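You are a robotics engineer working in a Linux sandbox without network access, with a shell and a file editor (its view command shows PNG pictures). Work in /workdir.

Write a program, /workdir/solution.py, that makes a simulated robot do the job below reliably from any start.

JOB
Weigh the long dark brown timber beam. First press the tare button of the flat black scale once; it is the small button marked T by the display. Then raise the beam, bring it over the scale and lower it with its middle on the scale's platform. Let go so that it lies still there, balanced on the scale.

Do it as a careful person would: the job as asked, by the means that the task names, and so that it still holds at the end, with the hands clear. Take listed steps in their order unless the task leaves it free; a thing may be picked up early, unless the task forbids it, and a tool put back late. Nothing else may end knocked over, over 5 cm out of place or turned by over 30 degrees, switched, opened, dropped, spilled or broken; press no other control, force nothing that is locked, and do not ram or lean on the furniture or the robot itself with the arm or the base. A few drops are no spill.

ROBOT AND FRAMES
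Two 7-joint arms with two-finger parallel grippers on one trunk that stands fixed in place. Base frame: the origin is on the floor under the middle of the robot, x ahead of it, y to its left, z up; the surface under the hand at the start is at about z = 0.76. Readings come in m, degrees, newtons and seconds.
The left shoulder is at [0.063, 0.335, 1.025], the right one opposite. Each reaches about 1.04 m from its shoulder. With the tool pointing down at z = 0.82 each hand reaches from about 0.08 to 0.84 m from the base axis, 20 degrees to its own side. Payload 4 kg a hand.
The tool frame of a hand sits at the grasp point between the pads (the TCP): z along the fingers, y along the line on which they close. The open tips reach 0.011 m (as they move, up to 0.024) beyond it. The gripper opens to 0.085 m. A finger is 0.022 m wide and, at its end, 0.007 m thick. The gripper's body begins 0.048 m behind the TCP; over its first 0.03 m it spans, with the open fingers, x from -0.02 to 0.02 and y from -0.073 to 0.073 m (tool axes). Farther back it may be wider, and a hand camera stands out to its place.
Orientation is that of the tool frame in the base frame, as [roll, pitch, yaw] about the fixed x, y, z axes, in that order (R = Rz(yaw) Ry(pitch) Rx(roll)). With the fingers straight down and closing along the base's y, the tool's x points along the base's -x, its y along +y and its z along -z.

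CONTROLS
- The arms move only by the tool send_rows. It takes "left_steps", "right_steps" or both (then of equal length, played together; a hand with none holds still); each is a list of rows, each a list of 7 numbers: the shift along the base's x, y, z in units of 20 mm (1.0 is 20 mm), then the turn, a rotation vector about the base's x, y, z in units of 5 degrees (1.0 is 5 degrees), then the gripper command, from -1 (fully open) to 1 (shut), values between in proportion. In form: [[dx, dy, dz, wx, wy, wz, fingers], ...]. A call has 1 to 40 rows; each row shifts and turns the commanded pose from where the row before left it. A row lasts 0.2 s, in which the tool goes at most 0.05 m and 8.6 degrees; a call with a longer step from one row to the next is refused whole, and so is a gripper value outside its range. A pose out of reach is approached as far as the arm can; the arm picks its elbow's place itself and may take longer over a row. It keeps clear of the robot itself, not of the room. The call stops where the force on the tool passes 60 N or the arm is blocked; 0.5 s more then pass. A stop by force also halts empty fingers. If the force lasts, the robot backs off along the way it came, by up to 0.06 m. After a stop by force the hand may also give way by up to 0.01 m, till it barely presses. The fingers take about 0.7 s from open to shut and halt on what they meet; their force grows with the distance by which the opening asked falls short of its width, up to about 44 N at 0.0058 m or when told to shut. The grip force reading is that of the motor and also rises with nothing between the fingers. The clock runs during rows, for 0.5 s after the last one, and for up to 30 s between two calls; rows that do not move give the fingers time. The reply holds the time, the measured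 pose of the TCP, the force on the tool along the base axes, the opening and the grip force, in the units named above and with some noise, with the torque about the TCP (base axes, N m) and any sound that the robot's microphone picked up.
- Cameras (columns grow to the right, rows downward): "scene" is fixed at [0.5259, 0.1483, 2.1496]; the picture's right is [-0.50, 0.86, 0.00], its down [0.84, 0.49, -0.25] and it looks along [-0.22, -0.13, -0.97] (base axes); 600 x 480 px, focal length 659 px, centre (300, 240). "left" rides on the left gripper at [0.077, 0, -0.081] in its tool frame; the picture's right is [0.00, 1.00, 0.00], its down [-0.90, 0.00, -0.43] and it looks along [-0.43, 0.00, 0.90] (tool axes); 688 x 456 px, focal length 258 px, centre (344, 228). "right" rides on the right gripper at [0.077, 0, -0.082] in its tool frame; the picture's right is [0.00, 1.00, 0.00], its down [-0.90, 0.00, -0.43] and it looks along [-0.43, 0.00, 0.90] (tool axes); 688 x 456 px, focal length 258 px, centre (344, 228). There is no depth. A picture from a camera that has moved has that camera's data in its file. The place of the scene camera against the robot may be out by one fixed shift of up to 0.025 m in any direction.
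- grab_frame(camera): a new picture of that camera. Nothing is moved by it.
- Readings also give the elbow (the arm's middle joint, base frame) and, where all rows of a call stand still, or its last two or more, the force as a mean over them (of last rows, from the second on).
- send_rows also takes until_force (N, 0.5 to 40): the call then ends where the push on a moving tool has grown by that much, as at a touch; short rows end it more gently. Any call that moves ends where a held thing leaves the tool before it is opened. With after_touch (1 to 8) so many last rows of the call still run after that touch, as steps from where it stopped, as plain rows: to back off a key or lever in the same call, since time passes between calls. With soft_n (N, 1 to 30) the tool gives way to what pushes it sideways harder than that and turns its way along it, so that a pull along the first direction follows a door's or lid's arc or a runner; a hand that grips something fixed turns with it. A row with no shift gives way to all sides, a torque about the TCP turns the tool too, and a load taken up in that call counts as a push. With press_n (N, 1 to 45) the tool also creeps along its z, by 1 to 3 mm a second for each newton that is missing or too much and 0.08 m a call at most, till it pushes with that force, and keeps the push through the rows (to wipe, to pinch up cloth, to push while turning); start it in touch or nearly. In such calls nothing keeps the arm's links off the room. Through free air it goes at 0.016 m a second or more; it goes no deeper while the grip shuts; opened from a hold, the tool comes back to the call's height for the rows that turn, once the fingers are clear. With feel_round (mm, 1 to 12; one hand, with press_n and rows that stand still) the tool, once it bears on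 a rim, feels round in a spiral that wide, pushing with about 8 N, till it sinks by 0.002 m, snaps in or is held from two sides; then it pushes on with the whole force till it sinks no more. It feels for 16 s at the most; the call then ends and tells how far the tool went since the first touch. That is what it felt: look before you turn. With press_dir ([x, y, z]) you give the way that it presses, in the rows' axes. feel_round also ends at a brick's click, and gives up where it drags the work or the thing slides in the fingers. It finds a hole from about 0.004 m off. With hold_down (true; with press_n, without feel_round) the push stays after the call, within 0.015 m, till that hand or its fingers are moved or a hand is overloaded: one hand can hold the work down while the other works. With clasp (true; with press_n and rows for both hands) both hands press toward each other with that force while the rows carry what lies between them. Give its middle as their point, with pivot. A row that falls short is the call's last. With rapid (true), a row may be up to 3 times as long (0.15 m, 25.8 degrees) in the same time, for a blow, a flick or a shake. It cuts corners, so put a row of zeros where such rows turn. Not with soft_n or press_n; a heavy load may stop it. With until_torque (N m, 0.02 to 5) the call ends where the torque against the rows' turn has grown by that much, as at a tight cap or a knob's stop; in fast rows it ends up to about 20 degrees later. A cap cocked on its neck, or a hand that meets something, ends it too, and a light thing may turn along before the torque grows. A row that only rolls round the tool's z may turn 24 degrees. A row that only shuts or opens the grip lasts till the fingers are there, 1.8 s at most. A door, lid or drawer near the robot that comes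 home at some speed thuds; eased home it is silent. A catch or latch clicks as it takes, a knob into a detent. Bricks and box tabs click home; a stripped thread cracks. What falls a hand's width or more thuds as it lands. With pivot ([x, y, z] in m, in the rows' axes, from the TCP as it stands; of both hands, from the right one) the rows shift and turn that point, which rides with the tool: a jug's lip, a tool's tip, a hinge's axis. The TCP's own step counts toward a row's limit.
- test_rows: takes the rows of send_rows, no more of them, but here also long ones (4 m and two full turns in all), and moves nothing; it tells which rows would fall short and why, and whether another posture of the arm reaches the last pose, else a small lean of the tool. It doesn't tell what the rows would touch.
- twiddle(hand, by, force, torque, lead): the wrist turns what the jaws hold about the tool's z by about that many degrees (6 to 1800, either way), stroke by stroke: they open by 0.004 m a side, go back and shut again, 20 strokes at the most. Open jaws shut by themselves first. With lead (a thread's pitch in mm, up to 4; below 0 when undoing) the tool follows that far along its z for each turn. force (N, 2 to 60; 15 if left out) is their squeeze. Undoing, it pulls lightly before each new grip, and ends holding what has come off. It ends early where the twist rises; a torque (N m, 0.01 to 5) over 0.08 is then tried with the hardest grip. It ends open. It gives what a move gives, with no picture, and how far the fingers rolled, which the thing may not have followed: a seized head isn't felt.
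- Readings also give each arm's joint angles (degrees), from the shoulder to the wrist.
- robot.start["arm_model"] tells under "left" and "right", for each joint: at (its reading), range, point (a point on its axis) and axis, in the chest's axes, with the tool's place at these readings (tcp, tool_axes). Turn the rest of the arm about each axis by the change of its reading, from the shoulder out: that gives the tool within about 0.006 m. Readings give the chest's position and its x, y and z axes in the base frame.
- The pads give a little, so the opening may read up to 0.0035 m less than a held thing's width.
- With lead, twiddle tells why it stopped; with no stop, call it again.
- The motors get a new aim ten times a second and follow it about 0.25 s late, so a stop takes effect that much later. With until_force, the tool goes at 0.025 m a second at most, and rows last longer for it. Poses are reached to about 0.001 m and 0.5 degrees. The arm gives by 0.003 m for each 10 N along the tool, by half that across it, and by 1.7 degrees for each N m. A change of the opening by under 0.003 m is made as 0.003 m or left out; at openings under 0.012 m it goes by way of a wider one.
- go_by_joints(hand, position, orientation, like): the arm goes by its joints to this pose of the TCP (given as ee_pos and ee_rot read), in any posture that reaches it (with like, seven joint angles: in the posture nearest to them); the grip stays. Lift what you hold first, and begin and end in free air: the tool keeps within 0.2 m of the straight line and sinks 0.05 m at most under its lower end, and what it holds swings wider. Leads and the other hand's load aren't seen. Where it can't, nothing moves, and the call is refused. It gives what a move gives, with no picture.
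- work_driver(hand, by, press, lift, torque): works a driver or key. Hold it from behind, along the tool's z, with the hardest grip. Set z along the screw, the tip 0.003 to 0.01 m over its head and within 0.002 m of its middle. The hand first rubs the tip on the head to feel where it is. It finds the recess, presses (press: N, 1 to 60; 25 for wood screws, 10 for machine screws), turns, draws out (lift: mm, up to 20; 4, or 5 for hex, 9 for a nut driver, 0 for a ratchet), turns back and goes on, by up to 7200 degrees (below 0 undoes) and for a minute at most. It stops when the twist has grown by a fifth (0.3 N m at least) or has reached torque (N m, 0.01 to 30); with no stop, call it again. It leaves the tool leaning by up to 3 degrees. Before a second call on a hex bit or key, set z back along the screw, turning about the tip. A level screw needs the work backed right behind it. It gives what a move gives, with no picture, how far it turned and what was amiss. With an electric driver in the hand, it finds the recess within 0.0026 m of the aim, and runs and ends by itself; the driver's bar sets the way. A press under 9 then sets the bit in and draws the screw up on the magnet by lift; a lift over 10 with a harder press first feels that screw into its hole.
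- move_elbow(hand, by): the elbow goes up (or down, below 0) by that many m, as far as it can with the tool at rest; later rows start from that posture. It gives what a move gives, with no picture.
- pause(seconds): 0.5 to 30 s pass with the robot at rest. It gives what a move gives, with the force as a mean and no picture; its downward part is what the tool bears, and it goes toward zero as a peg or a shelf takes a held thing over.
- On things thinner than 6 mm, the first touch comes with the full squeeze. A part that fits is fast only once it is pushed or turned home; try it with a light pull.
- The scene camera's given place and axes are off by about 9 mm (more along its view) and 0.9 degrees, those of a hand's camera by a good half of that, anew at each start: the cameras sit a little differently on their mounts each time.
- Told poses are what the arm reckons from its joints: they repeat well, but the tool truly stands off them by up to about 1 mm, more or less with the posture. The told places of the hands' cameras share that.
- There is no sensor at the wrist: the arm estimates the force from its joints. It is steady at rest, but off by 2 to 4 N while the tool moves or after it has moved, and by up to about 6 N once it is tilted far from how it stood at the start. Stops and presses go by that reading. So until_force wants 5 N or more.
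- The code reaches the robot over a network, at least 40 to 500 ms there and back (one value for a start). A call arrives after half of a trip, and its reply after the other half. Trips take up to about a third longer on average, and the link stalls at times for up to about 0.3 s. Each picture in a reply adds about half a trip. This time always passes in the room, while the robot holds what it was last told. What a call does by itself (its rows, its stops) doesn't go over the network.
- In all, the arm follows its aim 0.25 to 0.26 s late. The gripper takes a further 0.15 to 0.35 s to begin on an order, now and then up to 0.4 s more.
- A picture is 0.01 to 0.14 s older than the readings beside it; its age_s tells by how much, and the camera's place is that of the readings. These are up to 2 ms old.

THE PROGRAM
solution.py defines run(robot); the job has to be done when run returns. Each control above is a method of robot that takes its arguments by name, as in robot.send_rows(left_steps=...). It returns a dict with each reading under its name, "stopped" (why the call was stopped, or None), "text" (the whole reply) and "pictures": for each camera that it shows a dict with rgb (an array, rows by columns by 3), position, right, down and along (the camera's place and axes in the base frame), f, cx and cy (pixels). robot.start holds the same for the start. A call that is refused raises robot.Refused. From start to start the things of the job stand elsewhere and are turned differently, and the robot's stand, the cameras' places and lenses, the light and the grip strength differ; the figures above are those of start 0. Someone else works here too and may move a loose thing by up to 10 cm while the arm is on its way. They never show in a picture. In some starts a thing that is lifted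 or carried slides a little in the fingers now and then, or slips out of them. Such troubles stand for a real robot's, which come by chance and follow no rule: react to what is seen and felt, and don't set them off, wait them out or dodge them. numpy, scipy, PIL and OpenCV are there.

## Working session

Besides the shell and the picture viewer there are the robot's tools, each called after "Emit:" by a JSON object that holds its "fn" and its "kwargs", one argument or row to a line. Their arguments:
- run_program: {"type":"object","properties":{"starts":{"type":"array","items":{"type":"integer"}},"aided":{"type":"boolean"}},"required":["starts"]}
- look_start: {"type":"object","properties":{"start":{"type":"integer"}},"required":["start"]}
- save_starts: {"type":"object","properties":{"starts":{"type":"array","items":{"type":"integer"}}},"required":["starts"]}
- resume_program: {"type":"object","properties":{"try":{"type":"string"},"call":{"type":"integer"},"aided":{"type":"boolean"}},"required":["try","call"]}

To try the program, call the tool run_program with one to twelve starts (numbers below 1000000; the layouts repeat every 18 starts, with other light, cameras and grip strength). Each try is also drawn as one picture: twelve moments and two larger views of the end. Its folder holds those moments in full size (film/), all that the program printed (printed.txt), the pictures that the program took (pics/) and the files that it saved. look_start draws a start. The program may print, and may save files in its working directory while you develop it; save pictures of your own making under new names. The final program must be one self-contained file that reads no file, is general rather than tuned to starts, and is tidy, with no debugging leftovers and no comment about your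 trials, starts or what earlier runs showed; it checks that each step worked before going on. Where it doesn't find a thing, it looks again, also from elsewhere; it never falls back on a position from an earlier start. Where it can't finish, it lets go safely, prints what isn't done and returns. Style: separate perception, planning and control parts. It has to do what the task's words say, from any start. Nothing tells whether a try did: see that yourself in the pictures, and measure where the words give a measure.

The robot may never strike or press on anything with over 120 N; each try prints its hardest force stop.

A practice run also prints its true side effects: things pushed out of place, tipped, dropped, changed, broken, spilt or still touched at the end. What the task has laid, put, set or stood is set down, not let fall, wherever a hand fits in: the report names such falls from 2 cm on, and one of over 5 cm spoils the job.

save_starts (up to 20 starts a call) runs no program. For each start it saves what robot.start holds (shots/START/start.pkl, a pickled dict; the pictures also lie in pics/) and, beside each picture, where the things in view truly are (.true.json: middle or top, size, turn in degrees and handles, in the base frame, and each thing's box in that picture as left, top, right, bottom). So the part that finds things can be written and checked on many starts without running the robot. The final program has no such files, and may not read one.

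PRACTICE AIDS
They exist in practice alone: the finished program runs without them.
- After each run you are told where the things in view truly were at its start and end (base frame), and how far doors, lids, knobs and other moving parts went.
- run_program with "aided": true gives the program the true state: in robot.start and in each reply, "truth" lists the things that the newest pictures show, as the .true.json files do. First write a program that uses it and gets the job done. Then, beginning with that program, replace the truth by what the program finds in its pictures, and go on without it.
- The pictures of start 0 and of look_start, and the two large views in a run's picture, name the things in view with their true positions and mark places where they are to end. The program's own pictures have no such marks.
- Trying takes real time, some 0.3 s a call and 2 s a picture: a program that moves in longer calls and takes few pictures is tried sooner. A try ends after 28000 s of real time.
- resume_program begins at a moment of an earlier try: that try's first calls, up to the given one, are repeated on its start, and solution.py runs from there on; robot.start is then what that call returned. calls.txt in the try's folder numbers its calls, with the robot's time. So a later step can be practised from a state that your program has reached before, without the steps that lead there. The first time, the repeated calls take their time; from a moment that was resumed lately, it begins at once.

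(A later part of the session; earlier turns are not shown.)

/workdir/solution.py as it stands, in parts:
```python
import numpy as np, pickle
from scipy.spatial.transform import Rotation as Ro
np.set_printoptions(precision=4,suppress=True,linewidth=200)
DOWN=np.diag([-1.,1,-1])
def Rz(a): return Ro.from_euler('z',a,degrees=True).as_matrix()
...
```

Emit:
{"fn": "run_program", "kwargs": {
  "starts": [0,1,2,3,4,5],
  "aided": true
}}

```text
start 0: the program ran to its end; ended at 42 s after 30 calls; force stops 0; side effects: none; picture: runs/004_start0/film.png
truly, at the start (base frame, m): kitchen scale tare button middle [0.334, -0.325, 0.779], slid to -0.0 (shut 0.0, open 0.002); timber batten middle [0.369, 0.209, 0.78], turned -101.0 degrees; kitchen scale pan top [0.438, -0.27, 0.778], turned -90.0 degrees; tester switch middle [0.602, -0.25, 0.806], turned to -24.0 degrees (shut -24.0, open 24.0); kitchen scale middle [0.42, -0.27, 0.769], turned -90.0 degrees; lead tester middle [0.635, -0.31, 0.779], turned 90.0 degrees; pliers middle [0.649, -0.572, 0.768], turned -178.0 degrees; green wire middle [0.677, 0.152, 0.77], turned to -0.0 degrees (shut -75.0, open 75.0); black wire middle [0.679, 0.152, 0.764], turned to -0.0 degrees (shut -75.0, open 75.0); red wire middle [0.68, 0.151, 0.763], turned to 0.0 degrees (shut -75.0, open 75.0); green wire middle [0.702, 0.141, 0.771], turned to 0.0 degrees (shut -75.0, open 75.0); red reject tray middle [0.82, -0.34, 0.782], turned 94.0 degrees; red wire middle [0.753, 0.169, 0.802], turned to -0.0 degrees (shut -75.0, open 75.0); red wire middle [0.78, 0.173, 0.805], turned to -0.0 degrees (shut -75.0, open 75.0)
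truly, at the end (base frame, m): kitchen scale tare button middle [0.334, -0.325, 0.779], slid to -0.0 (shut 0.0, open 0.002); timber batten middle [0.441, 0.209, 0.78], turned -91.0 degrees; kitchen scale pan top [0.438, -0.27, 0.778], turned -90.0 degrees; kitchen scale middle [0.42, -0.27, 0.769], turned -90.0 degrees; tester switch middle [0.602, -0.25, 0.806], turned to -24.0 degrees (shut -24.0, open 24.0); soldered lead middle [0.657, 0.359, 0.772], turned 90.0 degrees; lead tester middle [0.635, -0.31, 0.779], turned 90.0 degrees; green wire middle [0.677, 0.152, 0.77], turned to -0.0 degrees (shut -75.0, open 75.0); soldered lead middle [0.679, 0.349, 0.771], turned 90.0 degrees; soldered lead middle [0.697, 0.355, 0.777], turned 91.0 degrees; pliers middle [0.649, -0.572, 0.768], turned -178.0 degrees; soldered lead middle [0.653, 0.41, 0.771], turned 89.0 degrees; soldered lead middle [0.681, 0.399, 0.771], turned 89.0 degrees; green wire middle [0.752, 0.173, 0.802], turned to 0.0 degrees (shut -75.0, open 75.0); black wire middle [0.754, 0.178, 0.802], turned to 0.0 degrees (shut -75.0, open 75.0); red wire middle [0.753, 0.169, 0.802], turned to -0.0 degrees (shut -75.0, open 75.0)
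truly, parts that move: kitchen scale tare button slides from 0 (shut) to 2 (open) mm: -0 at the start, -0 to -0 on the way, -0 at the end; tester switch turns from -24 (shut) to 24 (open) degrees: -24 at the start, -24 to -24 on the way, -24 at the end; green wire turns from -75 (shut) to 75 (open) degrees: -0 at the start, -0 to -0 on the way, -0 at the end; black wire turns from -75 (shut) to 75 (open) degrees: -0 at the start, -0 to -0 on the way, 0 at the end; red wire turns from -75 (shut) to 75 (open) degrees: 0 at the start, 0 to 0 on the way, 0 at the end; green wire turns from -75 (shut) to 75 (open) degrees: 0 at the start, 0 to 0 on the way, 0 at the end; red wire turns from -75 (shut) to 75 (open) degrees: -0 at the start, -0 to -0 on the way, -0 at the end; red wire turns from -75 (shut) to 75 (open) degrees: -0 at the start, -0 to -0 on the way, -0 at the end
 []
hover t 6.4 [0.3333, -0.3257, 0.9002] F [-0.9, -1.2, 0.3] T [0.17, -0.18, 0.05] gap 0.0853 0.1 [  65   22   84  131  -29   51 -143] []
near t 8.7 [0.3342, -0.3253, 0.8511] F [-0.2, -0.7, 0.9] T [0.17, -0.11, 0.01] gap 0.0 35.4 [  53   28   71  135  -40   43 -133] []
near2 t 10.6 [0.3335, -0.3245, 0.8159] F [-0.5, -0.3, 0.6] T [0.13, -0.22, 0.04] gap 0.0 35.5 [  46   32   62  138  -50   38 -124] []
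press t 14.4 [0.334, -0.3243, 0.8322] F [-0.1, 0.0, -1.1] T [0.06, -0.04, -0.09] gap 0.0 35.9 [  49   30   66  136  -46   40 -128] ['a touch in row 10; it went on from row 13', 'heard: click']
up t 15.6 [0.3347, -0.3258, 0.8814] F [0.9, -0.2, -2.2] T [0.12, 0.1, -0.18] gap 0.0688 0.0 [  60   24   78  133  -33   47 -140] []
view t 19.0 [0.3682, 0.2085, 1.0503] F [-0.9, 0.0, -1.8] T [-0.04, -0.08, 0.09] gap 0.0853 0.1 [  4   5   6 106 -26  76 110] []
view t 19.0 [0.4272, -0.4403, 1.0809] F [-0.1, -2.0, -1.4] T [0.28, -0.03, -0.19] gap 0.0849 0.1 [   8   27   66   85  -38  105 -124] []
hover t 22.4 [0.369, 0.2096, 0.8396] F [-0.6, -0.3, -1.9] T [-0.08, -0.11, 0.26] gap 0.0853 0.0 [  0  27   2 126 -41  41 138] []
hover t 24.4 [0.3695, 0.2088, 0.8406] F [-1.3, 0.3, -2.0] T [-0.18, -0.18, 0.17] gap 0.0853 0.1 [  0  27   2 126 -41  41 138] []
down t 27.5 [0.3689, 0.2088, 0.7876] F [0.0, -1.1, -1.4] T [0.07, 0.02, 0.22] gap 0.0853 0.2 [ -4  35  -3 128 -48  32 147] []
grip t 29.6 [0.369, 0.2092, 0.7873] F [-1.6, -1.0, -1.5] T [-0.19, -0.22, 0.48] gap 0.062 43.8 [ -3  35  -2 128 -48  32 146] []
   TRUTH lift [([0.369, 0.209, 0.818], -101.0, 0), ([0.42, -0.27, 0.769], -90.0, 0)]
lift t 31.2 [0.3688, 0.2084, 0.8247] F [-0.1, -1.4, -8.7] T [0.02, 0.02, 0.02] gap 0.062 43.4 [  0  29   2 127 -43  38 140] []
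   TRUTH lift [([0.369, 0.209, 0.817], -101.0, 0), ([0.42, -0.27, 0.769], -90.0, 0)]
   TRUTH align [([0.441, 0.209, 0.78], -91.0, 0), ([0.42, -0.27, 0.769], -90.0, 0)]
align t 34.5 [0.4393, 0.2091, 0.8261] F [-1.0, -0.1, -1.2] T [-0.14, -0.3, 0.12] gap 0.0 1.9 [  1  32   3 118 -45  40 130] ['stopped in row 4 (left hand): the held thing left the tool; the commanded pose is now the measured one']
grip t 36.5 [0.4393, 0.2093, 0.8265] F [-0.1, -0.6, -2.3] T [-0.09, -0.17, 0.13] gap 0.0849 0.0 [  1  32   3 118 -45  40 130] []
up t 37.7 [0.4396, 0.2088, 0.8764] F [-2.2, -1.0, -2.7] T [0.01, -0.32, 0.05] gap 0.0849 0.1 [  2  26   6 116 -40  47 122] []
up t 40.0 [0.4394, 0.2402, 1.0768] F [-0.2, -0.1, -2.6] T [-0.13, -0.03, 0.08] gap 0.0849 0.1 [  1  10   9  95 -27  80 104] []

start 1: the program ran to its end; ended at 54 s after 42 calls; force stops 0; side effects: none; picture: runs/004_start1/film.png
truly, at the start (base frame, m): kitchen scale tare button middle [0.384, -0.275, 0.779], slid to -0.0 (shut 0.0, open 0.002); timber batten middle [0.473, 0.337, 0.78], turned 59.0 degrees; kitchen scale pan top [0.488, -0.22, 0.778], turned -90.0 degrees; kitchen scale middle [0.47, -0.22, 0.769], turned -90.0 degrees; tester switch middle [0.652, -0.2, 0.806], turned to -24.0 degrees (shut -24.0, open 24.0); green wire middle [0.727, 0.202, 0.77], turned to -0.0 degrees (shut -75.0, open 75.0); black wire middle [0.728, 0.203, 0.764], turned to -0.0 degrees (shut -75.0, open 75.0); red wire middle [0.73, 0.202, 0.763], turned to 0.0 degrees (shut -75.0, open 75.0); lead tester middle [0.685, -0.26, 0.779], turned 90.0 degrees; green wire middle [0.802, 0.224, 0.802], turned to 0.0 degrees (shut -75.0, open 75.0); black wire middle [0.804, 0.228, 0.802], turned to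 0.0 degrees (shut -75.0, open 75.0); black wire middle [0.836, 0.229, 0.815], turned to 0.0 degrees (shut -75.0, open 75.0); soldered lead middle [0.707, 0.409, 0.772], turned 90.0 degrees; soldered lead middle [0.729, 0.399, 0.771], turned 90.0 degrees; soldered lead middle [0.747, 0.405, 0.777], turned 91.0 degrees; stiff wiring lead middle [0.862, 0.179, 0.805], turned 89.0 degrees
truly, at the end (base frame, m): kitchen scale tare button middle [0.384, -0.275, 0.779], slid to -0.0 (shut 0.0, open 0.002); timber batten middle [0.487, -0.221, 0.798], turned 90.0 degrees; kitchen scale pan top [0.488, -0.22, 0.778], turned -90.0 degrees; kitchen scale middle [0.47, -0.22, 0.769], turned -90.0 degrees; tester switch middle [0.652, -0.2, 0.806], turned to -24.0 degrees (shut -24.0, open 24.0); lead tester middle [0.685, -0.26, 0.779], turned 90.0 degrees; pliers middle [0.699, -0.522, 0.768], turned -178.0 degrees
truly, parts that move: kitchen scale tare button slides from 0 (shut) to 2 (open) mm: -0 at the start, -0 to -0 on the way, -0 at the end; tester switch turns from -24 (shut) to 24 (open) degrees: -24 at the start, -24 to -24 on the way, -24 at the end; green wire turns from -75 (shut) to 75 (open) degrees: -0 at the start, -0 to -0 on the way, -0 at the end; black wire turns from -75 (shut) to 75 (open) degrees: -0 at the start, -0 to -0 on the way, -0 at the end; red wire turns from -75 (shut) to 75 (open) degrees: 0 at the start, 0 to 0 on the way, -0 at the end; green wire turns from -75 (shut) to 75 (open) degrees: 0 at the start, 0 to 0 on the way, 0 at the end; black wire turns from -75 (shut) to 75 (open) degrees: 0 at the start, 0 to 0 on the way, 0 at the end; black wire turns from -75 (shut) to 75 (open) degrees: 0 at the start, 0 to 0 on the way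, 0 at the end
.0, 0)]
lift t 28.1 [0.4731, 0.337, 0.8253] F [0.6, 2.8, -8.7] T [-0.43, -0.08, 0.05] gap 0.062 38.2 [-40  51 -45  94  15  61 115] []
   TRUTH lift [([0.473, 0.336, 0.817], 59.0, 0), ([0.47, -0.22, 0.769], -90.0, 0)]
   TRUTH lift [([0.472, 0.336, 0.817], 59.0, 0), ([0.47, -0.22, 0.769], -90.0, 0)]
   TRUTH align [([0.488, 0.336, 0.817], 90.0, 0), ([0.47, -0.22, 0.769], -90.0, 0)]
align t 30.5 [0.4881, 0.3374, 0.8246] F [0.7, 0.8, -6.6] T [-0.09, -0.17, 0.13] gap 0.062 38.8 [-44  46 -41 104   5  44  97] []
   TRUTH carry [([0.489, 0.079, 0.817], 90.0, 0), ([0.47, -0.22, 0.769], -90.0, 0)]
carry t 33.8 [0.4887, 0.0797, 0.8243] F [2.3, 1.5, -5.8] T [-0.21, 0.06, -0.09] gap 0.062 38.6 [ -8  44 -37 105   2  29  71] []
   TRUTH carry0 [([0.488, 0.078, 0.817], 90.0, 0), ([0.47, -0.22, 0.769], -90.0, 0)]
   TRUTH carry0 [([0.488, 0.079, 0.817], 90.0, 0), ([0.47, -0.22, 0.769], -90.0, 0)]
   TRUTH carry [([0.488, -0.071, 0.817], 90.0, 0), ([0.47, -0.22, 0.769], -90.0, 0)]
carry t 36.7 [0.4883, -0.07, 0.8247] F [0.8, 2.6, -6.8] T [-0.27, -0.16, 0.1] gap 0.062 37.9 [ 14  48 -30  92   2  30  56] []
   TRUTH carry [([0.489, -0.221, 0.819], 90.0, 0), ([0.47, -0.22, 0.769], -90.0, 0)]
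carry t 40.4 [0.489, -0.2206, 0.8262] F [-0.1, 0.4, -5.9] T [0.06, -0.15, 0.06] gap 0.062 38.4 [ 33  56 -24  69   3  39  44] []
   TRUTH carry2 [([0.488, -0.222, 0.818], 90.0, 0), ([0.47, -0.22, 0.769], -90.0, 0)]
   TRUTH carry2 [([0.488, -0.221, 0.818], 90.0, 0), ([0.47, -0.22, 0.769], -90.0, 0)]
   TRUTH lower [([0.487, -0.221, 0.798], 90.0, 0), ([0.47, -0.22, 0.769], -90.0, 0)]
lower t 44.4 [0.4867, -0.2194, 0.8057] F [1.3, 1.8, 0.0] T [0.15, -0.08, 0.27] gap 0.062 38.8 [ 33  57 -24  71   3  36  44] ["stopped in row 14 (left hand): the force on the tool changed by as much as was asked; the commanded pose now lies on the row's line, as far along as the tool got"]
step t 45.7 [0.4871, -0.2195, 0.8058] F [-0.3, 1.3, -2.1] T [-0.38, -0.18, 0.1] gap 0.062 38.2 [ 33  57 -24  71   3  37  44] []
step t 47.0 [0.4872, -0.2197, 0.8058] F [-0.7, 2.2, 0.2] T [-0.41, -0.22, 0.11] gap 0.062 38.1 [ 33  57 -24  70   3  37  44] []
grip t 49.9 [0.4869, -0.2194, 0.8047] F [1.6, 2.4, -0.4] T [-0.39, -0.01, 0.03] gap 0.0853 0.0 [ 33  57 -23  71   3  37  44] []
up t 51.0 [0.4861, -0.2202, 0.8526] F [0.5, 0.8, -1.3] T [-0.13, -0.06, 0.08] gap 0.0853 0.1 [ 33  54 -24  68   3  43  43] []
up t 53.1 [0.4862, -0.1904, 1.0536] F [0.9, 1.3, 1.1] T [-0.17, -0.11, 0.09] gap 0.0853 0.1 [ 31  41 -26  54   1  68  42] []

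start 2: the program ran to its end; ended at 44 s after 43 calls; force stops 0; side effects: none; picture: runs/004_start2/film.png
truly, at the start (base frame, m): kitchen scale tare button middle [0.334, -0.225, 0.779], slid to -0.0 (shut 0.0, open 0.002); timber batten middle [0.431, 0.191, 0.78], turned -86.0 degrees; kitchen scale pan top [0.438, -0.17, 0.778], turned -90.0 degrees; pliers middle [0.649, -0.472, 0.768], turned -178.0 degrees; lead tester middle [0.635, -0.21, 0.779], turned 90.0 degrees; kitchen scale middle [0.42, -0.17, 0.769], turned -90.0 degrees; tester switch middle [0.602, -0.15, 0.806], turned to -24.0 degrees (shut -24.0, open 24.0); red reject tray middle [0.82, -0.24, 0.782], turned 94.0 degrees; red wire middle [0.788, 0.287, 0.812], turned to 0.0 degrees (shut -75.0, open 75.0)
truly, at the end (base frame, m): kitchen scale tare button middle [0.334, -0.225, 0.779], slid to -0.0 (shut 0.0, open 0.002); timber batten middle [0.438, -0.169, 0.798], turned -90.0 degrees; kitchen scale pan top [0.438, -0.17, 0.778], turned -90.0 degrees; kitchen scale middle [0.42, -0.17, 0.769], turned -90.0 degrees; tester switch middle [0.602, -0.15, 0.806], turned to -24.0 degrees (shut -24.0, open 24.0); lead tester middle [0.635, -0.21, 0.779], turned 90.0 degrees; pliers middle [0.649, -0.472, 0.768], turned -178.0 degrees
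truly, parts that move: kitchen scale tare button slides from 0 (shut) to 2 (open) mm: -0 at the start, -0 to -0 on the way, -0 at the end; tester switch turns from -24 (shut) to 24 (open) degrees: -24 at the start, -24 to -24 on the way, -24 at the end; red wire turns from -75 (shut) to 75 (open) degrees: 0 at the start, -4 to 0 on the way, 0 at the end; green wire turns from -75 (shut) to 75 (open) degrees: -0 at the start, -0 to -0 on the way, -0 at the end; black wire turns from -75 (shut) to 75 (open) degrees: -0 at the start, -0 to -0 on the way, -0 at the end; red wire turns from -75 (shut) to 75 (open) degrees: 0 at the start, 0 to 0 on the way, 0 at the end; green wire turns from -75 (shut) to 75 (open) degrees: 0 at the start, 0 to 0 on the way, 0 at the end; red wire turns from -75 (shut) to 75 (open) degrees: -0 at the start, -0 to -0 on the way, -0 at the end
-2.4, 0.7] T [0.36, 0.14, -0.19] gap 0.0853 0.0 [-16  40 -24 122 -29  20 110] []
grip t 23.3 [0.4305, 0.1911, 0.7884] F [-0.8, -3.0, 0.1] T [0.58, 0.15, -0.07] gap 0.0619 38.5 [-16  40 -24 122 -29  20 110] []
   TRUTH lift [([0.432, 0.191, 0.817], -87.0, 0), ([0.42, -0.17, 0.769], -90.0, 0)]
lift t 24.7 [0.4318, 0.1907, 0.8253] F [1.6, -1.1, -5.9] T [0.08, 0.29, -0.26] gap 0.0619 38.8 [-15  34 -22 121 -28  27 108] []
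   TRUTH align [([0.438, 0.191, 0.816], -90.0, 0), ([0.42, -0.17, 0.769], -90.0, 0)]
align t 25.6 [0.4374, 0.1908, 0.8246] F [1.4, -1.5, -5.4] T [0.29, 0.49, -0.14] gap 0.0619 39.0 [-15  35 -22 118 -26  30 109] []
   TRUTH carry [([0.439, 0.13, 0.817], -90.0, 0), ([0.42, -0.17, 0.769], -90.0, 0)]
carry t 26.9 [0.439, 0.1301, 0.825] F [2.4, -1.6, -6.4] T [0.14, 0.48, -0.17] gap 0.0619 38.6 [ -6  35 -22 117 -27  27 102] []
   TRUTH carry [([0.438, -0.02, 0.817], -90.0, 0), ([0.42, -0.17, 0.769], -90.0, 0)]
carry t 29.2 [0.4376, -0.0204, 0.8251] F [1.2, -2.0, -7.4] T [0.2, 0.06, -0.26] gap 0.0619 38.8 [ 19  38 -16 107 -29  25  85] []
   TRUTH carry [([0.439, -0.17, 0.816], -90.0, 0), ([0.42, -0.17, 0.769], -90.0, 0)]
carry t 31.6 [0.4387, -0.1701, 0.8242] F [1.2, -2.8, -7.1] T [0.25, 0.24, -0.25] gap 0.0619 38.9 [ 40  46  -7  88 -25  31  66] []
   TRUTH lower [([0.439, -0.17, 0.798], -90.0, 0), ([0.42, -0.17, 0.769], -90.0, 0)]
lower t 34.8 [0.4383, -0.1701, 0.8062] F [1.2, -2.5, -5.7] T [0.22, 0.2, -0.04] gap 0.0619 38.6 [ 40  48  -7  88 -26  30  67] ["stopped in row 12 (left hand): the force on the tool changed by as much as was asked; the commanded pose now lies on the row's line, as far along as the tool got"]
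step t 35.9 [0.4383, -0.1699, 0.8062] F [1.9, -2.8, -4.0] T [0.02, 0.03, -0.05] gap 0.0619 38.2 [ 40  48  -7  88 -26  30  67] []
step t 37.0 [0.4383, -0.1701, 0.8062] F [2.4, -2.5, -2.4] T [0.01, 0.16, -0.09] gap 0.0619 38.7 [ 40  48  -7  88 -26  30  67] []
step t 38.2 [0.4382, -0.17, 0.8062] F [2.9, -5.6, 1.1] T [0.21, 0.24, -0.35] gap 0.0619 38.7 [ 40  48  -7  88 -26  29  67] []
   TRUTH grip [([0.438, -0.169, 0.798], -90.0, 0), ([0.42, -0.17, 0.769], -90.0, 0)]
grip t 40.8 [0.4374, -0.1688, 0.8068] F [1.5, -2.9, -0.6] T [0.32, 0.08, -0.19] gap 0.0853 0.1 [ 40  47  -7  88 -26  30  67] []
up t 41.8 [0.4381, -0.1692, 0.8531] F [1.6, -3.0, 1.2] T [0.5, 0.19, -0.06] gap 0.0853 0.0 [ 40  43  -6  87 -24  35  64] []
up t 43.9 [0.4381, -0.1396, 1.0544] F [0.6, -1.8, -0.1] T [-0.03, 0.07, -0.09] gap 0.0853 0.0 [ 41  28  -2  73 -20  62  54] []

start 3: the program ran to its end; ended at 54 s after 44 calls; force stops 0; side effects: none; picture: runs/004_start3/film.png
truly, at the start (base frame, m): kitchen scale tare button middle [0.384, -0.275, 0.779], slid to -0.0 (shut 0.0, open 0.002); timber batten middle [0.506, 0.258, 0.78], turned 115.0 degrees; kitchen scale pan top [0.488, -0.22, 0.778], turned -90.0 degrees; green wire middle [0.727, 0.202, 0.77], turned to -0.0 degrees (shut -75.0, open 75.0); kitchen scale middle [0.47, -0.22, 0.769], turned -90.0 degrees; black wire middle [0.728, 0.203, 0.764], turned to -0.0 degrees (shut -75.0, open 75.0); red wire middle [0.73, 0.202, 0.763], turned to 0.0 degrees (shut -75.0, open 75.0); tester switch middle [0.652, -0.2, 0.806], turned to -24.0 degrees (shut -24.0, open 24.0); red wire middle [0.803, 0.219, 0.802], turned to -0.0 degrees (shut -75.0, open 75.0); green wire middle [0.802, 0.224, 0.802], turned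 to 0.0 degrees (shut -75.0, open 75.0); black wire middle [0.804, 0.228, 0.802], turned to 0.0 degrees (shut -75.0, open 75.0); black wire middle [0.836, 0.229, 0.815], turned to 0.0 degrees (shut -75.0, open 75.0); lead tester middle [0.685, -0.26, 0.779], turned 90.0 degrees; red wire middle [0.837, 0.237, 0.812], turned to 0.0 degrees (shut -75.0, open 75.0); soldered lead middle [0.707, 0.409, 0.772], turned 90.0 degrees; soldered lead middle [0.729, 0.399, 0.771], turned 90.0 degrees
truly, at the end (base frame, m): kitchen scale tare button middle [0.384, -0.275, 0.779], slid to -0.0 (shut 0.0, open 0.002); timber batten middle [0.488, -0.22, 0.798], turned 90.0 degrees; kitchen scale pan top [0.488, -0.22, 0.778], turned -90.0 degrees; kitchen scale middle [0.47, -0.22, 0.769], turned -90.0 degrees; tester switch middle [0.652, -0.2, 0.806], turned to -24.0 degrees (shut -24.0, open 24.0); lead tester middle [0.685, -0.26, 0.779], turned 90.0 degrees; pliers middle [0.699, -0.522, 0.768], turned -178.0 degrees
truly, parts that move: kitchen scale tare button slides from 0 (shut) to 2 (open) mm: -0 at the start, -0 to -0 on the way, -0 at the end; green wire turns from -75 (shut) to 75 (open) degrees: -0 at the start, -0 to -0 on the way, -0 at the end; black wire turns from -75 (shut) to 75 (open) degrees: -0 at the start, -0 to -0 on the way, -0 at the end; red wire turns from -75 (shut) to 75 (open) degrees: 0 at the start, 0 to 0 on the way, 0 at the end; tester switch turns from -24 (shut) to 24 (open) degrees: -24 at the start, -24 to -24 on the way, -24 at the end; red wire turns from -75 (shut) to 75 (open) degrees: -0 at the start, -0 to -0 on the way, -0 at the end; green wire turns from -75 (shut) to 75 (open) degrees: 0 at the start, 0 to 0 on the way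, 0 at the end; black wire turns from -75 (shut) to 75 (open) degrees: 0 at the start, 0 to 0 on the way, 0 at the end
5] F [0.0, 0.6, -6.5] T [0.05, 0.01, 0.02] gap 0.0621 35.7 [-22  39 -20 107 -20  40 111] []
   TRUTH carry [([0.489, 0.08, 0.815], 90.0, 0), ([0.47, -0.22, 0.769], -90.0, 0)]
carry t 33.3 [0.4893, 0.0799, 0.8237] F [0.6, 0.0, -7.8] T [0.09, 0.07, 0.08] gap 0.0621 35.2 [  3  40 -19 105 -23  31  93] []
   TRUTH carry0 [([0.489, 0.08, 0.816], 90.0, 0), ([0.47, -0.22, 0.769], -90.0, 0)]
   TRUTH carry [([0.487, -0.07, 0.818], 90.0, 0), ([0.47, -0.22, 0.769], -90.0, 0)]
carry t 36.2 [0.4872, -0.0697, 0.8259] F [0.2, 0.2, -8.0] T [0.04, 0.04, 0.16] gap 0.0621 35.8 [ 23  44 -14  93 -22  32  75] []
   TRUTH carry1 [([0.487, -0.07, 0.817], 90.0, 0), ([0.47, -0.22, 0.769], -90.0, 0)]
   TRUTH carry1 [([0.486, -0.07, 0.817], 90.0, 0), ([0.47, -0.22, 0.769], -90.0, 0)]
   TRUTH carry [([0.488, -0.22, 0.816], 90.0, 0), ([0.47, -0.22, 0.769], -90.0, 0)]
carry t 39.2 [0.4876, -0.2201, 0.8244] F [-0.5, 0.8, -8.6] T [0.05, -0.05, 0.16] gap 0.0621 35.5 [ 41  53  -6  70 -20  41  59] []
   TRUTH carry2 [([0.487, -0.221, 0.817], 90.0, 0), ([0.47, -0.22, 0.769], -90.0, 0)]
   TRUTH carry2 [([0.487, -0.22, 0.817], 90.0, 0), ([0.47, -0.22, 0.769], -90.0, 0)]
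   TRUTH lower [([0.488, -0.219, 0.798], 90.0, 0), ([0.47, -0.22, 0.769], -90.0, 0)]
lower t 42.9 [0.4881, -0.2191, 0.8063] F [-0.8, 1.4, -4.8] T [-0.04, -0.21, 0.09] gap 0.0621 36.1 [ 41  55  -7  71 -20  39  60] ["stopped in row 13 (left hand): the force on the tool changed by as much as was asked; the commanded pose now lies on the row's line, as far along as the tool got"]
   TRUTH s [([0.488, -0.22, 0.798], 90.0, 0), ([0.47, -0.22, 0.769], -90.0, 0)]
step t 44.2 [0.4885, -0.2197, 0.8061] F [-0.4, 0.0, -5.0] T [-0.23, -0.36, 0.22] gap 0.0621 35.1 [ 41  55  -7  71 -20  38  60] []
step t 45.5 [0.4885, -0.2199, 0.8061] F [-1.2, 0.1, -1.5] T [0.09, -0.43, 0.04] gap 0.0621 35.9 [ 41  55  -7  71 -20  38  60] []
step t 46.8 [0.4885, -0.22, 0.8061] F [1.1, 0.0, -0.3] T [-0.15, -0.36, 0.28] gap 0.0621 35.2 [ 41  55  -7  71 -20  38  60] []
step t 48.0 [0.4884, -0.22, 0.8061] F [-1.4, 1.9, 4.5] T [0.26, -0.31, 0.58] gap 0.0621 35.8 [ 41  55  -7  71 -20  38  60] []
grip t 50.1 [0.488, -0.2198, 0.8064] F [-1.5, 0.0, -0.3] T [0.11, -0.29, 0.33] gap 0.0853 0.0 [ 41  55  -7  71 -20  39  60] []
up t 51.2 [0.4871, -0.2204, 0.8525] F [0.6, 0.6, -0.6] T [0.02, 0.01, 0.16] gap 0.0853 0.2 [ 42  51  -6  69 -18  44  57] []
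up t 53.3 [0.4876, -0.1893, 1.0522] F [-0.3, -0.1, 0.8] T [0.27, -0.12, 0.0] gap 0.0853 0.0 [ 40  39  -5  54 -15  70  50] []

start 4: the program ran to its end; ended at 55 s after 42 calls; force stops 0; side effects: none; picture: runs/004_start4/film.png
truly, at the start (base frame, m): kitchen scale tare button middle [0.384, -0.275, 0.779], slid to -0.0 (shut 0.0, open 0.002); timber batten middle [0.502, 0.151, 0.78], turned 103.0 degrees; kitchen scale pan top [0.488, -0.22, 0.778], turned -90.0 degrees; kitchen scale middle [0.47, -0.22, 0.769], turned -90.0 degrees; tester switch middle [0.652, -0.2, 0.806], turned to -24.0 degrees (shut -24.0, open 24.0); lead tester middle [0.685, -0.26, 0.779], turned 90.0 degrees; pliers middle [0.699, -0.522, 0.768], turned -178.0 degrees
truly, at the end (base frame, m): kitchen scale tare button middle [0.384, -0.275, 0.779], slid to -0.0 (shut 0.0, open 0.002); timber batten middle [0.488, -0.219, 0.798], turned 90.0 degrees; kitchen scale pan top [0.488, -0.22, 0.778], turned -90.0 degrees; kitchen scale middle [0.47, -0.22, 0.769], turned -90.0 degrees; tester switch middle [0.652, -0.2, 0.806], turned to -24.0 degrees (shut -24.0, open 24.0); lead tester middle [0.685, -0.26, 0.779], turned 90.0 degrees; pliers middle [0.699, -0.522, 0.768], turned -178.0 degrees
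truly, parts that move: kitchen scale tare button slides from 0 (shut) to 2 (open) mm: -0 at the start, -0 to -0 on the way, -0 at the end; tester switch turns from -24 (shut) to 24 (open) degrees: -24 at the start, -24 to -24 on the way, -24 at the end; green wire turns from -75 (shut) to 75 (open) degrees: -0 at the start, -0 to -0 on the way, -0 at the end; green wire turns from -75 (shut) to 75 (open) degrees: -0 at the start, -0 to -0 on the way, -0 at the end; green wire turns from -75 (shut) to 75 (open) degrees: 0 at the start, 0 to 0 on the way, 0 at the end; red wire turns from -75 (shut) to 75 (open) degrees: -0 at the start, -0 to -0 on the way, -0 at the end; green wire turns from -75 (shut) to 75 (open) degrees: 0 at the start, 0 to 0 on the way, 0 at the end; black wire turns from -75 (shut) to 75 (open) degrees: 0 at the start, 0 to 0 on the way, 0 at the end
-5 110 -40  34 103] []
down t 26.1 [0.5011, 0.1515, 0.7882] F [0.8, 0.0, 1.0] T [0.21, 0.1, -0.07] gap 0.0852 0.1 [  1  40  -8 112 -46  26 111] []
grip t 28.2 [0.5015, 0.1517, 0.7874] F [-0.2, 1.0, 2.2] T [0.09, 0.18, -0.27] gap 0.062 21.6 [  1  41  -8 112 -46  26 111] []
   TRUTH lift [([0.501, 0.151, 0.818], 103.0, 0), ([0.47, -0.22, 0.769], -90.0, 0)]
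lift t 29.7 [0.5012, 0.1513, 0.826] F [0.4, -0.6, -7.7] T [0.04, -0.07, -0.27] gap 0.062 22.1 [  3  35  -5 111 -42  31 106] []
   TRUTH align [([0.489, 0.151, 0.817], 90.0, 0), ([0.47, -0.22, 0.769], -90.0, 0)]
align t 31.7 [0.4896, 0.1511, 0.8244] F [1.7, 0.1, -6.5] T [0.03, 0.22, -0.1] gap 0.062 21.8 [  2  37  -7 108 -36  37 112] []
   TRUTH carry [([0.487, 0.079, 0.818], 90.0, 0), ([0.47, -0.22, 0.769], -90.0, 0)]
carry t 33.4 [0.4867, 0.079, 0.825] F [-0.6, 0.7, -7.6] T [0.08, 0.05, -0.09] gap 0.062 21.4 [ 11  38  -6 106 -37  35 104] []
   TRUTH carry [([0.489, -0.069, 0.814], 90.0, 1), ([0.47, -0.22, 0.769], -90.0, 0)]
carry t 37.3 [0.4887, -0.0695, 0.826] F [1.9, 0.5, -7.8] T [-0.07, 0.28, -0.28] gap 0.062 21.7 [ 31  43  -2  93 -35  35  86] []
   TRUTH carry [([0.488, -0.22, 0.813], 90.0, 1), ([0.47, -0.22, 0.769], -90.0, 0)]
carry t 40.4 [0.4883, -0.2199, 0.8248] F [0.5, 0.3, -7.6] T [-0.08, 0.16, -0.22] gap 0.062 21.8 [ 46  53   4  70 -32  43  67] []
   TRUTH carry2 [([0.488, -0.22, 0.814], 90.0, 1), ([0.47, -0.22, 0.769], -90.0, 0)]
   TRUTH lower [([0.488, -0.22, 0.798], 90.0, 0), ([0.47, -0.22, 0.769], -90.0, 0)]
lower t 44.2 [0.4884, -0.2194, 0.8096] F [1.0, -1.0, -3.0] T [0.35, 0.16, -0.12] gap 0.062 22.1 [ 46  54   4  71 -32  42  68] ["stopped in row 11 (left hand): the force on the tool changed by as much as was asked; the commanded pose now lies on the row's line, as far along as the tool got"]
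   TRUTH s [([0.488, -0.219, 0.798], 90.0, 0), ([0.47, -0.22, 0.769], -90.0, 0)]
step t 45.5 [0.4883, -0.219, 0.8096] F [0.3, -1.0, -1.4] T [0.44, 0.04, -0.25] gap 0.062 21.9 [ 46  54   4  71 -32  42  68] []
step t 46.8 [0.4883, -0.2191, 0.8096] F [0.0, -0.6, 1.2] T [0.53, 0.06, 0.03] gap 0.062 21.6 [ 46  54   4  71 -32  42  68] []
grip t 50.0 [0.4878, -0.2186, 0.8084] F [0.4, -0.7, 2.0] T [0.24, 0.05, -0.24] gap 0.0852 0.1 [ 46  54   4  71 -32  42  68] []
up t 51.4 [0.4879, -0.2199, 0.8558] F [0.8, -0.3, 1.1] T [0.16, 0.1, -0.22] gap 0.0852 0.0 [ 47  51   5  69 -30  46  64] []
up t 53.7 [0.4881, -0.1894, 1.0571] F [0.3, 0.3, 0.5] T [0.13, 0.21, -0.13] gap 0.0852 0.0 [ 46  39   9  54 -26  72  55] []

start 5: the program ran to its end; ended at 35 s after 30 calls; force stops 0; side effects: none; picture: runs/004_start5/film.png
truly, at the start (base frame, m): kitchen scale tare button middle [0.334, -0.275, 0.779], slid to -0.0 (shut 0.0, open 0.002); timber batten middle [0.364, 0.149, 0.78], turned -75.0 degrees; kitchen scale pan top [0.438, -0.22, 0.778], turned -90.0 degrees; tester switch middle [0.602, -0.2, 0.806], turned to -24.0 degrees (shut -24.0, open 24.0); kitchen scale middle [0.42, -0.22, 0.769], turned -90.0 degrees; green wire middle [0.677, 0.202, 0.77], turned to -0.0 degrees (shut -75.0, open 75.0); black wire middle [0.678, 0.203, 0.764], turned to -0.0 degrees (shut -75.0, open 75.0); lead tester middle [0.635, -0.26, 0.779], turned 90.0 degrees; red wire middle [0.753, 0.219, 0.802], turned to -0.0 degrees (shut -75.0, open 75.0); green wire middle [0.752, 0.224, 0.802], turned to 0.0 degrees (shut -75.0, open 75.0); black wire middle [0.754, 0.228, 0.802], turned to 0.0 degrees (shut -75.0, open 75.0); black wire middle [0.786, 0.229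, 0.815], turned to 0.0 degrees (shut -75.0, open 75.0); pliable wiring lead middle [0.823, 0.121, 0.798], turned 168.0 degrees; pliers middle [0.649, -0.522, 0.768], turned -178.0 degrees; red wire middle [0.787, 0.237, 0.812], turned to 0.0 degrees (shut -75.0, open 75.0); stiff wiring lead middle [0.812, 0.179, 0.805], turned 89.0 degrees
truly, at the end (base frame, m): kitchen scale tare button middle [0.334, -0.275, 0.779], slid to -0.0 (shut 0.0, open 0.002); timber batten middle [0.389, 0.151, 0.78], turned -81.0 degrees; kitchen scale pan top [0.438, -0.22, 0.778], turned -90.0 degrees; kitchen scale middle [0.42, -0.22, 0.769], turned -90.0 degrees; tester switch middle [0.602, -0.2, 0.806], turned to -24.0 degrees (shut -24.0, open 24.0); green wire middle [0.677, 0.202, 0.77], turned to -0.0 degrees (shut -75.0, open 75.0); lead tester middle [0.635, -0.26, 0.779], turned 90.0 degrees; pliers middle [0.649, -0.522, 0.768], turned -178.0 degrees; green wire middle [0.752, 0.224, 0.802], turned to 0.0 degrees (shut -75.0, open 75.0); red wire middle [0.753, 0.219, 0.802], turned to -0.0 degrees (shut -75.0, open 75.0); black wire middle [0.754, 0.228, 0.802], turned to 0.0 degrees (shut -75.0, open 75.0); soldered lead middle [0.657, 0.409, 0.772], turned 90.0 degrees; black wire middle [0.786, 0.229, 0.815], turned to 0.0 degrees (shut -75.0, open 75.0); red wire middle [0.78, 0.223, 0.805], turned to -0.0 degrees (shut -75.0, open 75.0); green wire middle [0.779, 0.226, 0.805], turned to -0.0 degrees (shut -75.0, open 75.0); green wire middle [0.787, 0.233, 0.814], turned to 0.0 degrees (shut -75.0, open 75.0)
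truly, parts that move: kitchen scale tare button slides from 0 (shut) to 2 (open) mm: -0 at the start, -0 to -0 on the way, -0 at the end; tester switch turns from -24 (shut) to 24 (open) degrees: -24 at the start, -24 to -24 on the way, -24 at the end; green wire turns from -75 (shut) to 75 (open) degrees: -0 at the start, -0 to -0 on the way, -0 at the end; black wire turns from -75 (shut) to 75 (open) degrees: -0 at the start, -0 to -0 on the way, -0 at the end; red wire turns from -75 (shut) to 75 (open) degrees: -0 at the start, -0 to -0 on the way, -0 at the end; green wire turns from -75 (shut) to 75 (open) degrees: 0 at the start, 0 to 0 on the way, 0 at the end; black wire turns from -75 (shut) to 75 (open) degrees: 0 at the start, 0 to 0 on the way, 0 at the end; black wire turns from -75 (shut) to 75 (open) degrees: 0 at the start, 0 to 0 on the way, 0 at the end
0.3332, -0.275, 0.9004] F [-0.6, -0.4, -0.5] T [0.34, -0.4, -0.21] gap 0.0851 0.1 [126 -37  89 130  44  59 116] []
near t 7.0 [0.335, -0.2742, 0.8514] F [1.4, 0.1, 1.0] T [0.3, 0.12, -0.18] gap 0.0 30.1 [134 -40 101 134  53  52 110] []
near2 t 8.5 [0.3339, -0.2762, 0.8164] F [-0.3, -0.6, 1.1] T [0.39, -0.24, -0.13] gap 0.0 30.6 [139 -43 109 137  62  47 103] []
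press t 12.0 [0.3339, -0.2753, 0.8321] F [0.0, -0.4, 0.8] T [0.44, -0.1, -0.31] gap 0.0 30.4 [137 -41 105 136  58  49 106] ['a touch in row 10; it went on from row 13', 'heard: click']
up t 13.5 [0.3342, -0.275, 0.8808] F [-1.2, 0.3, 0.9] T [0.12, -0.29, -0.15] gap 0.0851 0.0 [129 -37  94 132  47  56 115] []
view t 17.4 [0.3637, 0.1483, 1.0495] F [0.8, -0.4, 1.1] T [-0.07, -0.01, -0.23] gap 0.0851 0.1 [  2  -2  -9 114 -26  60  76] []
view t 17.4 [0.4284, -0.39, 1.0806] F [-0.7, -1.0, 0.5] T [0.34, -0.19, -0.14] gap 0.0851 0.1 [105 -54  73  90  30  93 152] []
hover t 19.9 [0.364, 0.1492, 0.8398] F [1.6, -2.1, 1.3] T [0.23, -0.04, -0.2] gap 0.0851 0.0 [ -6  24 -21 136 -55  16 115] []
hover t 21.2 [0.364, 0.1491, 0.8399] F [1.8, -1.9, 1.5] T [0.15, 0.06, -0.19] gap 0.0851 0.0 [ -6  24 -22 136 -55  16 115] []
down t 24.0 [0.3643, 0.1484, 0.7883] F [-0.3, -0.9, 2.2] T [0.15, -0.15, -0.12] gap 0.0851 0.0 [-20  42 -43 137 -61  -6 125] []
grip t 25.9 [0.3647, 0.1482, 0.7885] F [1.9, -2.3, 1.9] T [0.06, -0.06, -0.3] gap 0.062 40.5 [-19  41 -42 137 -62  -4 125] []
   TRUTH lift [([0.362, 0.15, 0.816], -75.0, 0), ([0.42, -0.22, 0.769], -90.0, 0)]
lift t 27.4 [0.3628, 0.1498, 0.8252] F [0.4, -0.3, -6.6] T [0.04, -0.2, -0.21] gap 0.062 40.3 [ -7  28 -24 136 -61  12 122] []
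   TRUTH lift [([0.363, 0.15, 0.816], -75.0, 0), ([0.42, -0.22, 0.769], -90.0, 0)]
   TRUTH align [([0.397, 0.152, 0.78], -80.0, 0), ([0.42, -0.22, 0.769], -90.0, 0)]
align t 29.1 [0.4382, 0.1493, 0.8254] F [0.8, -0.2, 0.4] T [-0.09, -0.07, -0.3] gap 0.044 1.6 [  1  33  -9 118 -40  32 116] ['stopped in row 4 (left hand): the held thing left the tool; the commanded pose is now the measured one']
   TRUTH grip [([0.389, 0.151, 0.78], -81.0, 0), ([0.42, -0.22, 0.769], -90.0, 0)]
grip t 31.0 [0.4382, 0.1495, 0.825] F [0.8, -1.6, 0.8] T [0.19, -0.03, -0.3] gap 0.0847 0.1 [  1  33  -9 118 -40  32 116] []
up t 32.0 [0.4384, 0.1495, 0.8757] F [0.3, -1.1, -1.1] T [0.05, -0.15, -0.22] gap 0.0847 0.1 [  3  26  -6 115 -35  40 109] []
up t 34.1 [0.4378, 0.1801, 1.0754] F [1.2, -0.3, 0.6] T [0.05, 0.02, -0.38] gap 0.0847 0.1 [  0  10  -3  95 -26  75  94] []
```

```bash
cd /workdir; for s in 0 1 2 3 4 5; do echo "== $s"; grep -n TRUTH runs/004_start$s/printed.txt | head -3 | cut -c1-120; done
python3 - <<'E'
s=open('solution.py').read()
s=s.replace("import numpy as np, pickle","import numpy as np, pickle\n_f=open('dbg.txt','w')\n_print=print\ndef print(*a): _print(*a,file=_f,flush=True)")
open('solution.py','w').write(s)
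E
```

```text
== 0
1:   TRUTH start [([0.369, 0.209, 0.78], -101.0, 0), ([0.42, -0.27, 0.769], -90.0, 0)]
15:   TRUTH lift [([0.369, 0.209, 0.818], -101.0, 0), ([0.42, -0.27, 0.769], -90.0, 0)]
17:   TRUTH lift [([0.369, 0.209, 0.817], -101.0, 0), ([0.42, -0.27, 0.769], -90.0, 0)]
== 1
1:   TRUTH start [([0.473, 0.337, 0.78], 59.0, 0), ([0.47, -0.22, 0.769], -90.0, 0)]
15:   TRUTH lift [([0.473, 0.336, 0.818], 59.0, 0), ([0.47, -0.22, 0.769], -90.0, 0)]
17:   TRUTH lift [([0.473, 0.336, 0.817], 59.0, 0), ([0.47, -0.22, 0.769], -90.0, 0)]
== 2
1:   TRUTH start [([0.431, 0.191, 0.78], -86.0, 0), ([0.42, -0.17, 0.769], -90.0, 0)]
15:   TRUTH lift [([0.432, 0.191, 0.817], -87.0, 0), ([0.42, -0.17, 0.769], -90.0, 0)]
17:   TRUTH align [([0.438, 0.191, 0.816], -90.0, 0), ([0.42, -0.17, 0.769], -90.0, 0)]
== 3
1:   TRUTH start [([0.506, 0.258, 0.78], 115.0, 0), ([0.47, -0.22, 0.769], -90.0, 0)]
15:   TRUTH lift [([0.506, 0.258, 0.817], 115.0, 0), ([0.47, -0.22, 0.769], -90.0, 0)]
17:   TRUTH align [([0.488, 0.259, 0.817], 90.0, 1), ([0.47, -0.22, 0.769], -90.0, 0)]
== 4
1:   TRUTH start [([0.502, 0.151, 0.78], 103.0, 0), ([0.47, -0.22, 0.769], -90.0, 0)]
15:   TRUTH lift [([0.501, 0.151, 0.818], 103.0, 0), ([0.47, -0.22, 0.769], -90.0, 0)]
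17:   TRUTH align [([0.489, 0.151, 0.817], 90.0, 0), ([0.47, -0.22, 0.769], -90.0, 0)]
== 5
1:   TRUTH start [([0.364, 0.149, 0.78], -75.0, 0), ([0.42, -0.22, 0.769], -90.0, 0)]
15:   TRUTH lift [([0.362, 0.15, 0.816], -75.0, 0), ([0.42, -0.22, 0.769], -90.0, 0)]
17:   TRUTH lift [([0.363, 0.15, 0.816], -75.0, 0), ([0.42, -0.22, 0.769], -90.0, 0)]
```

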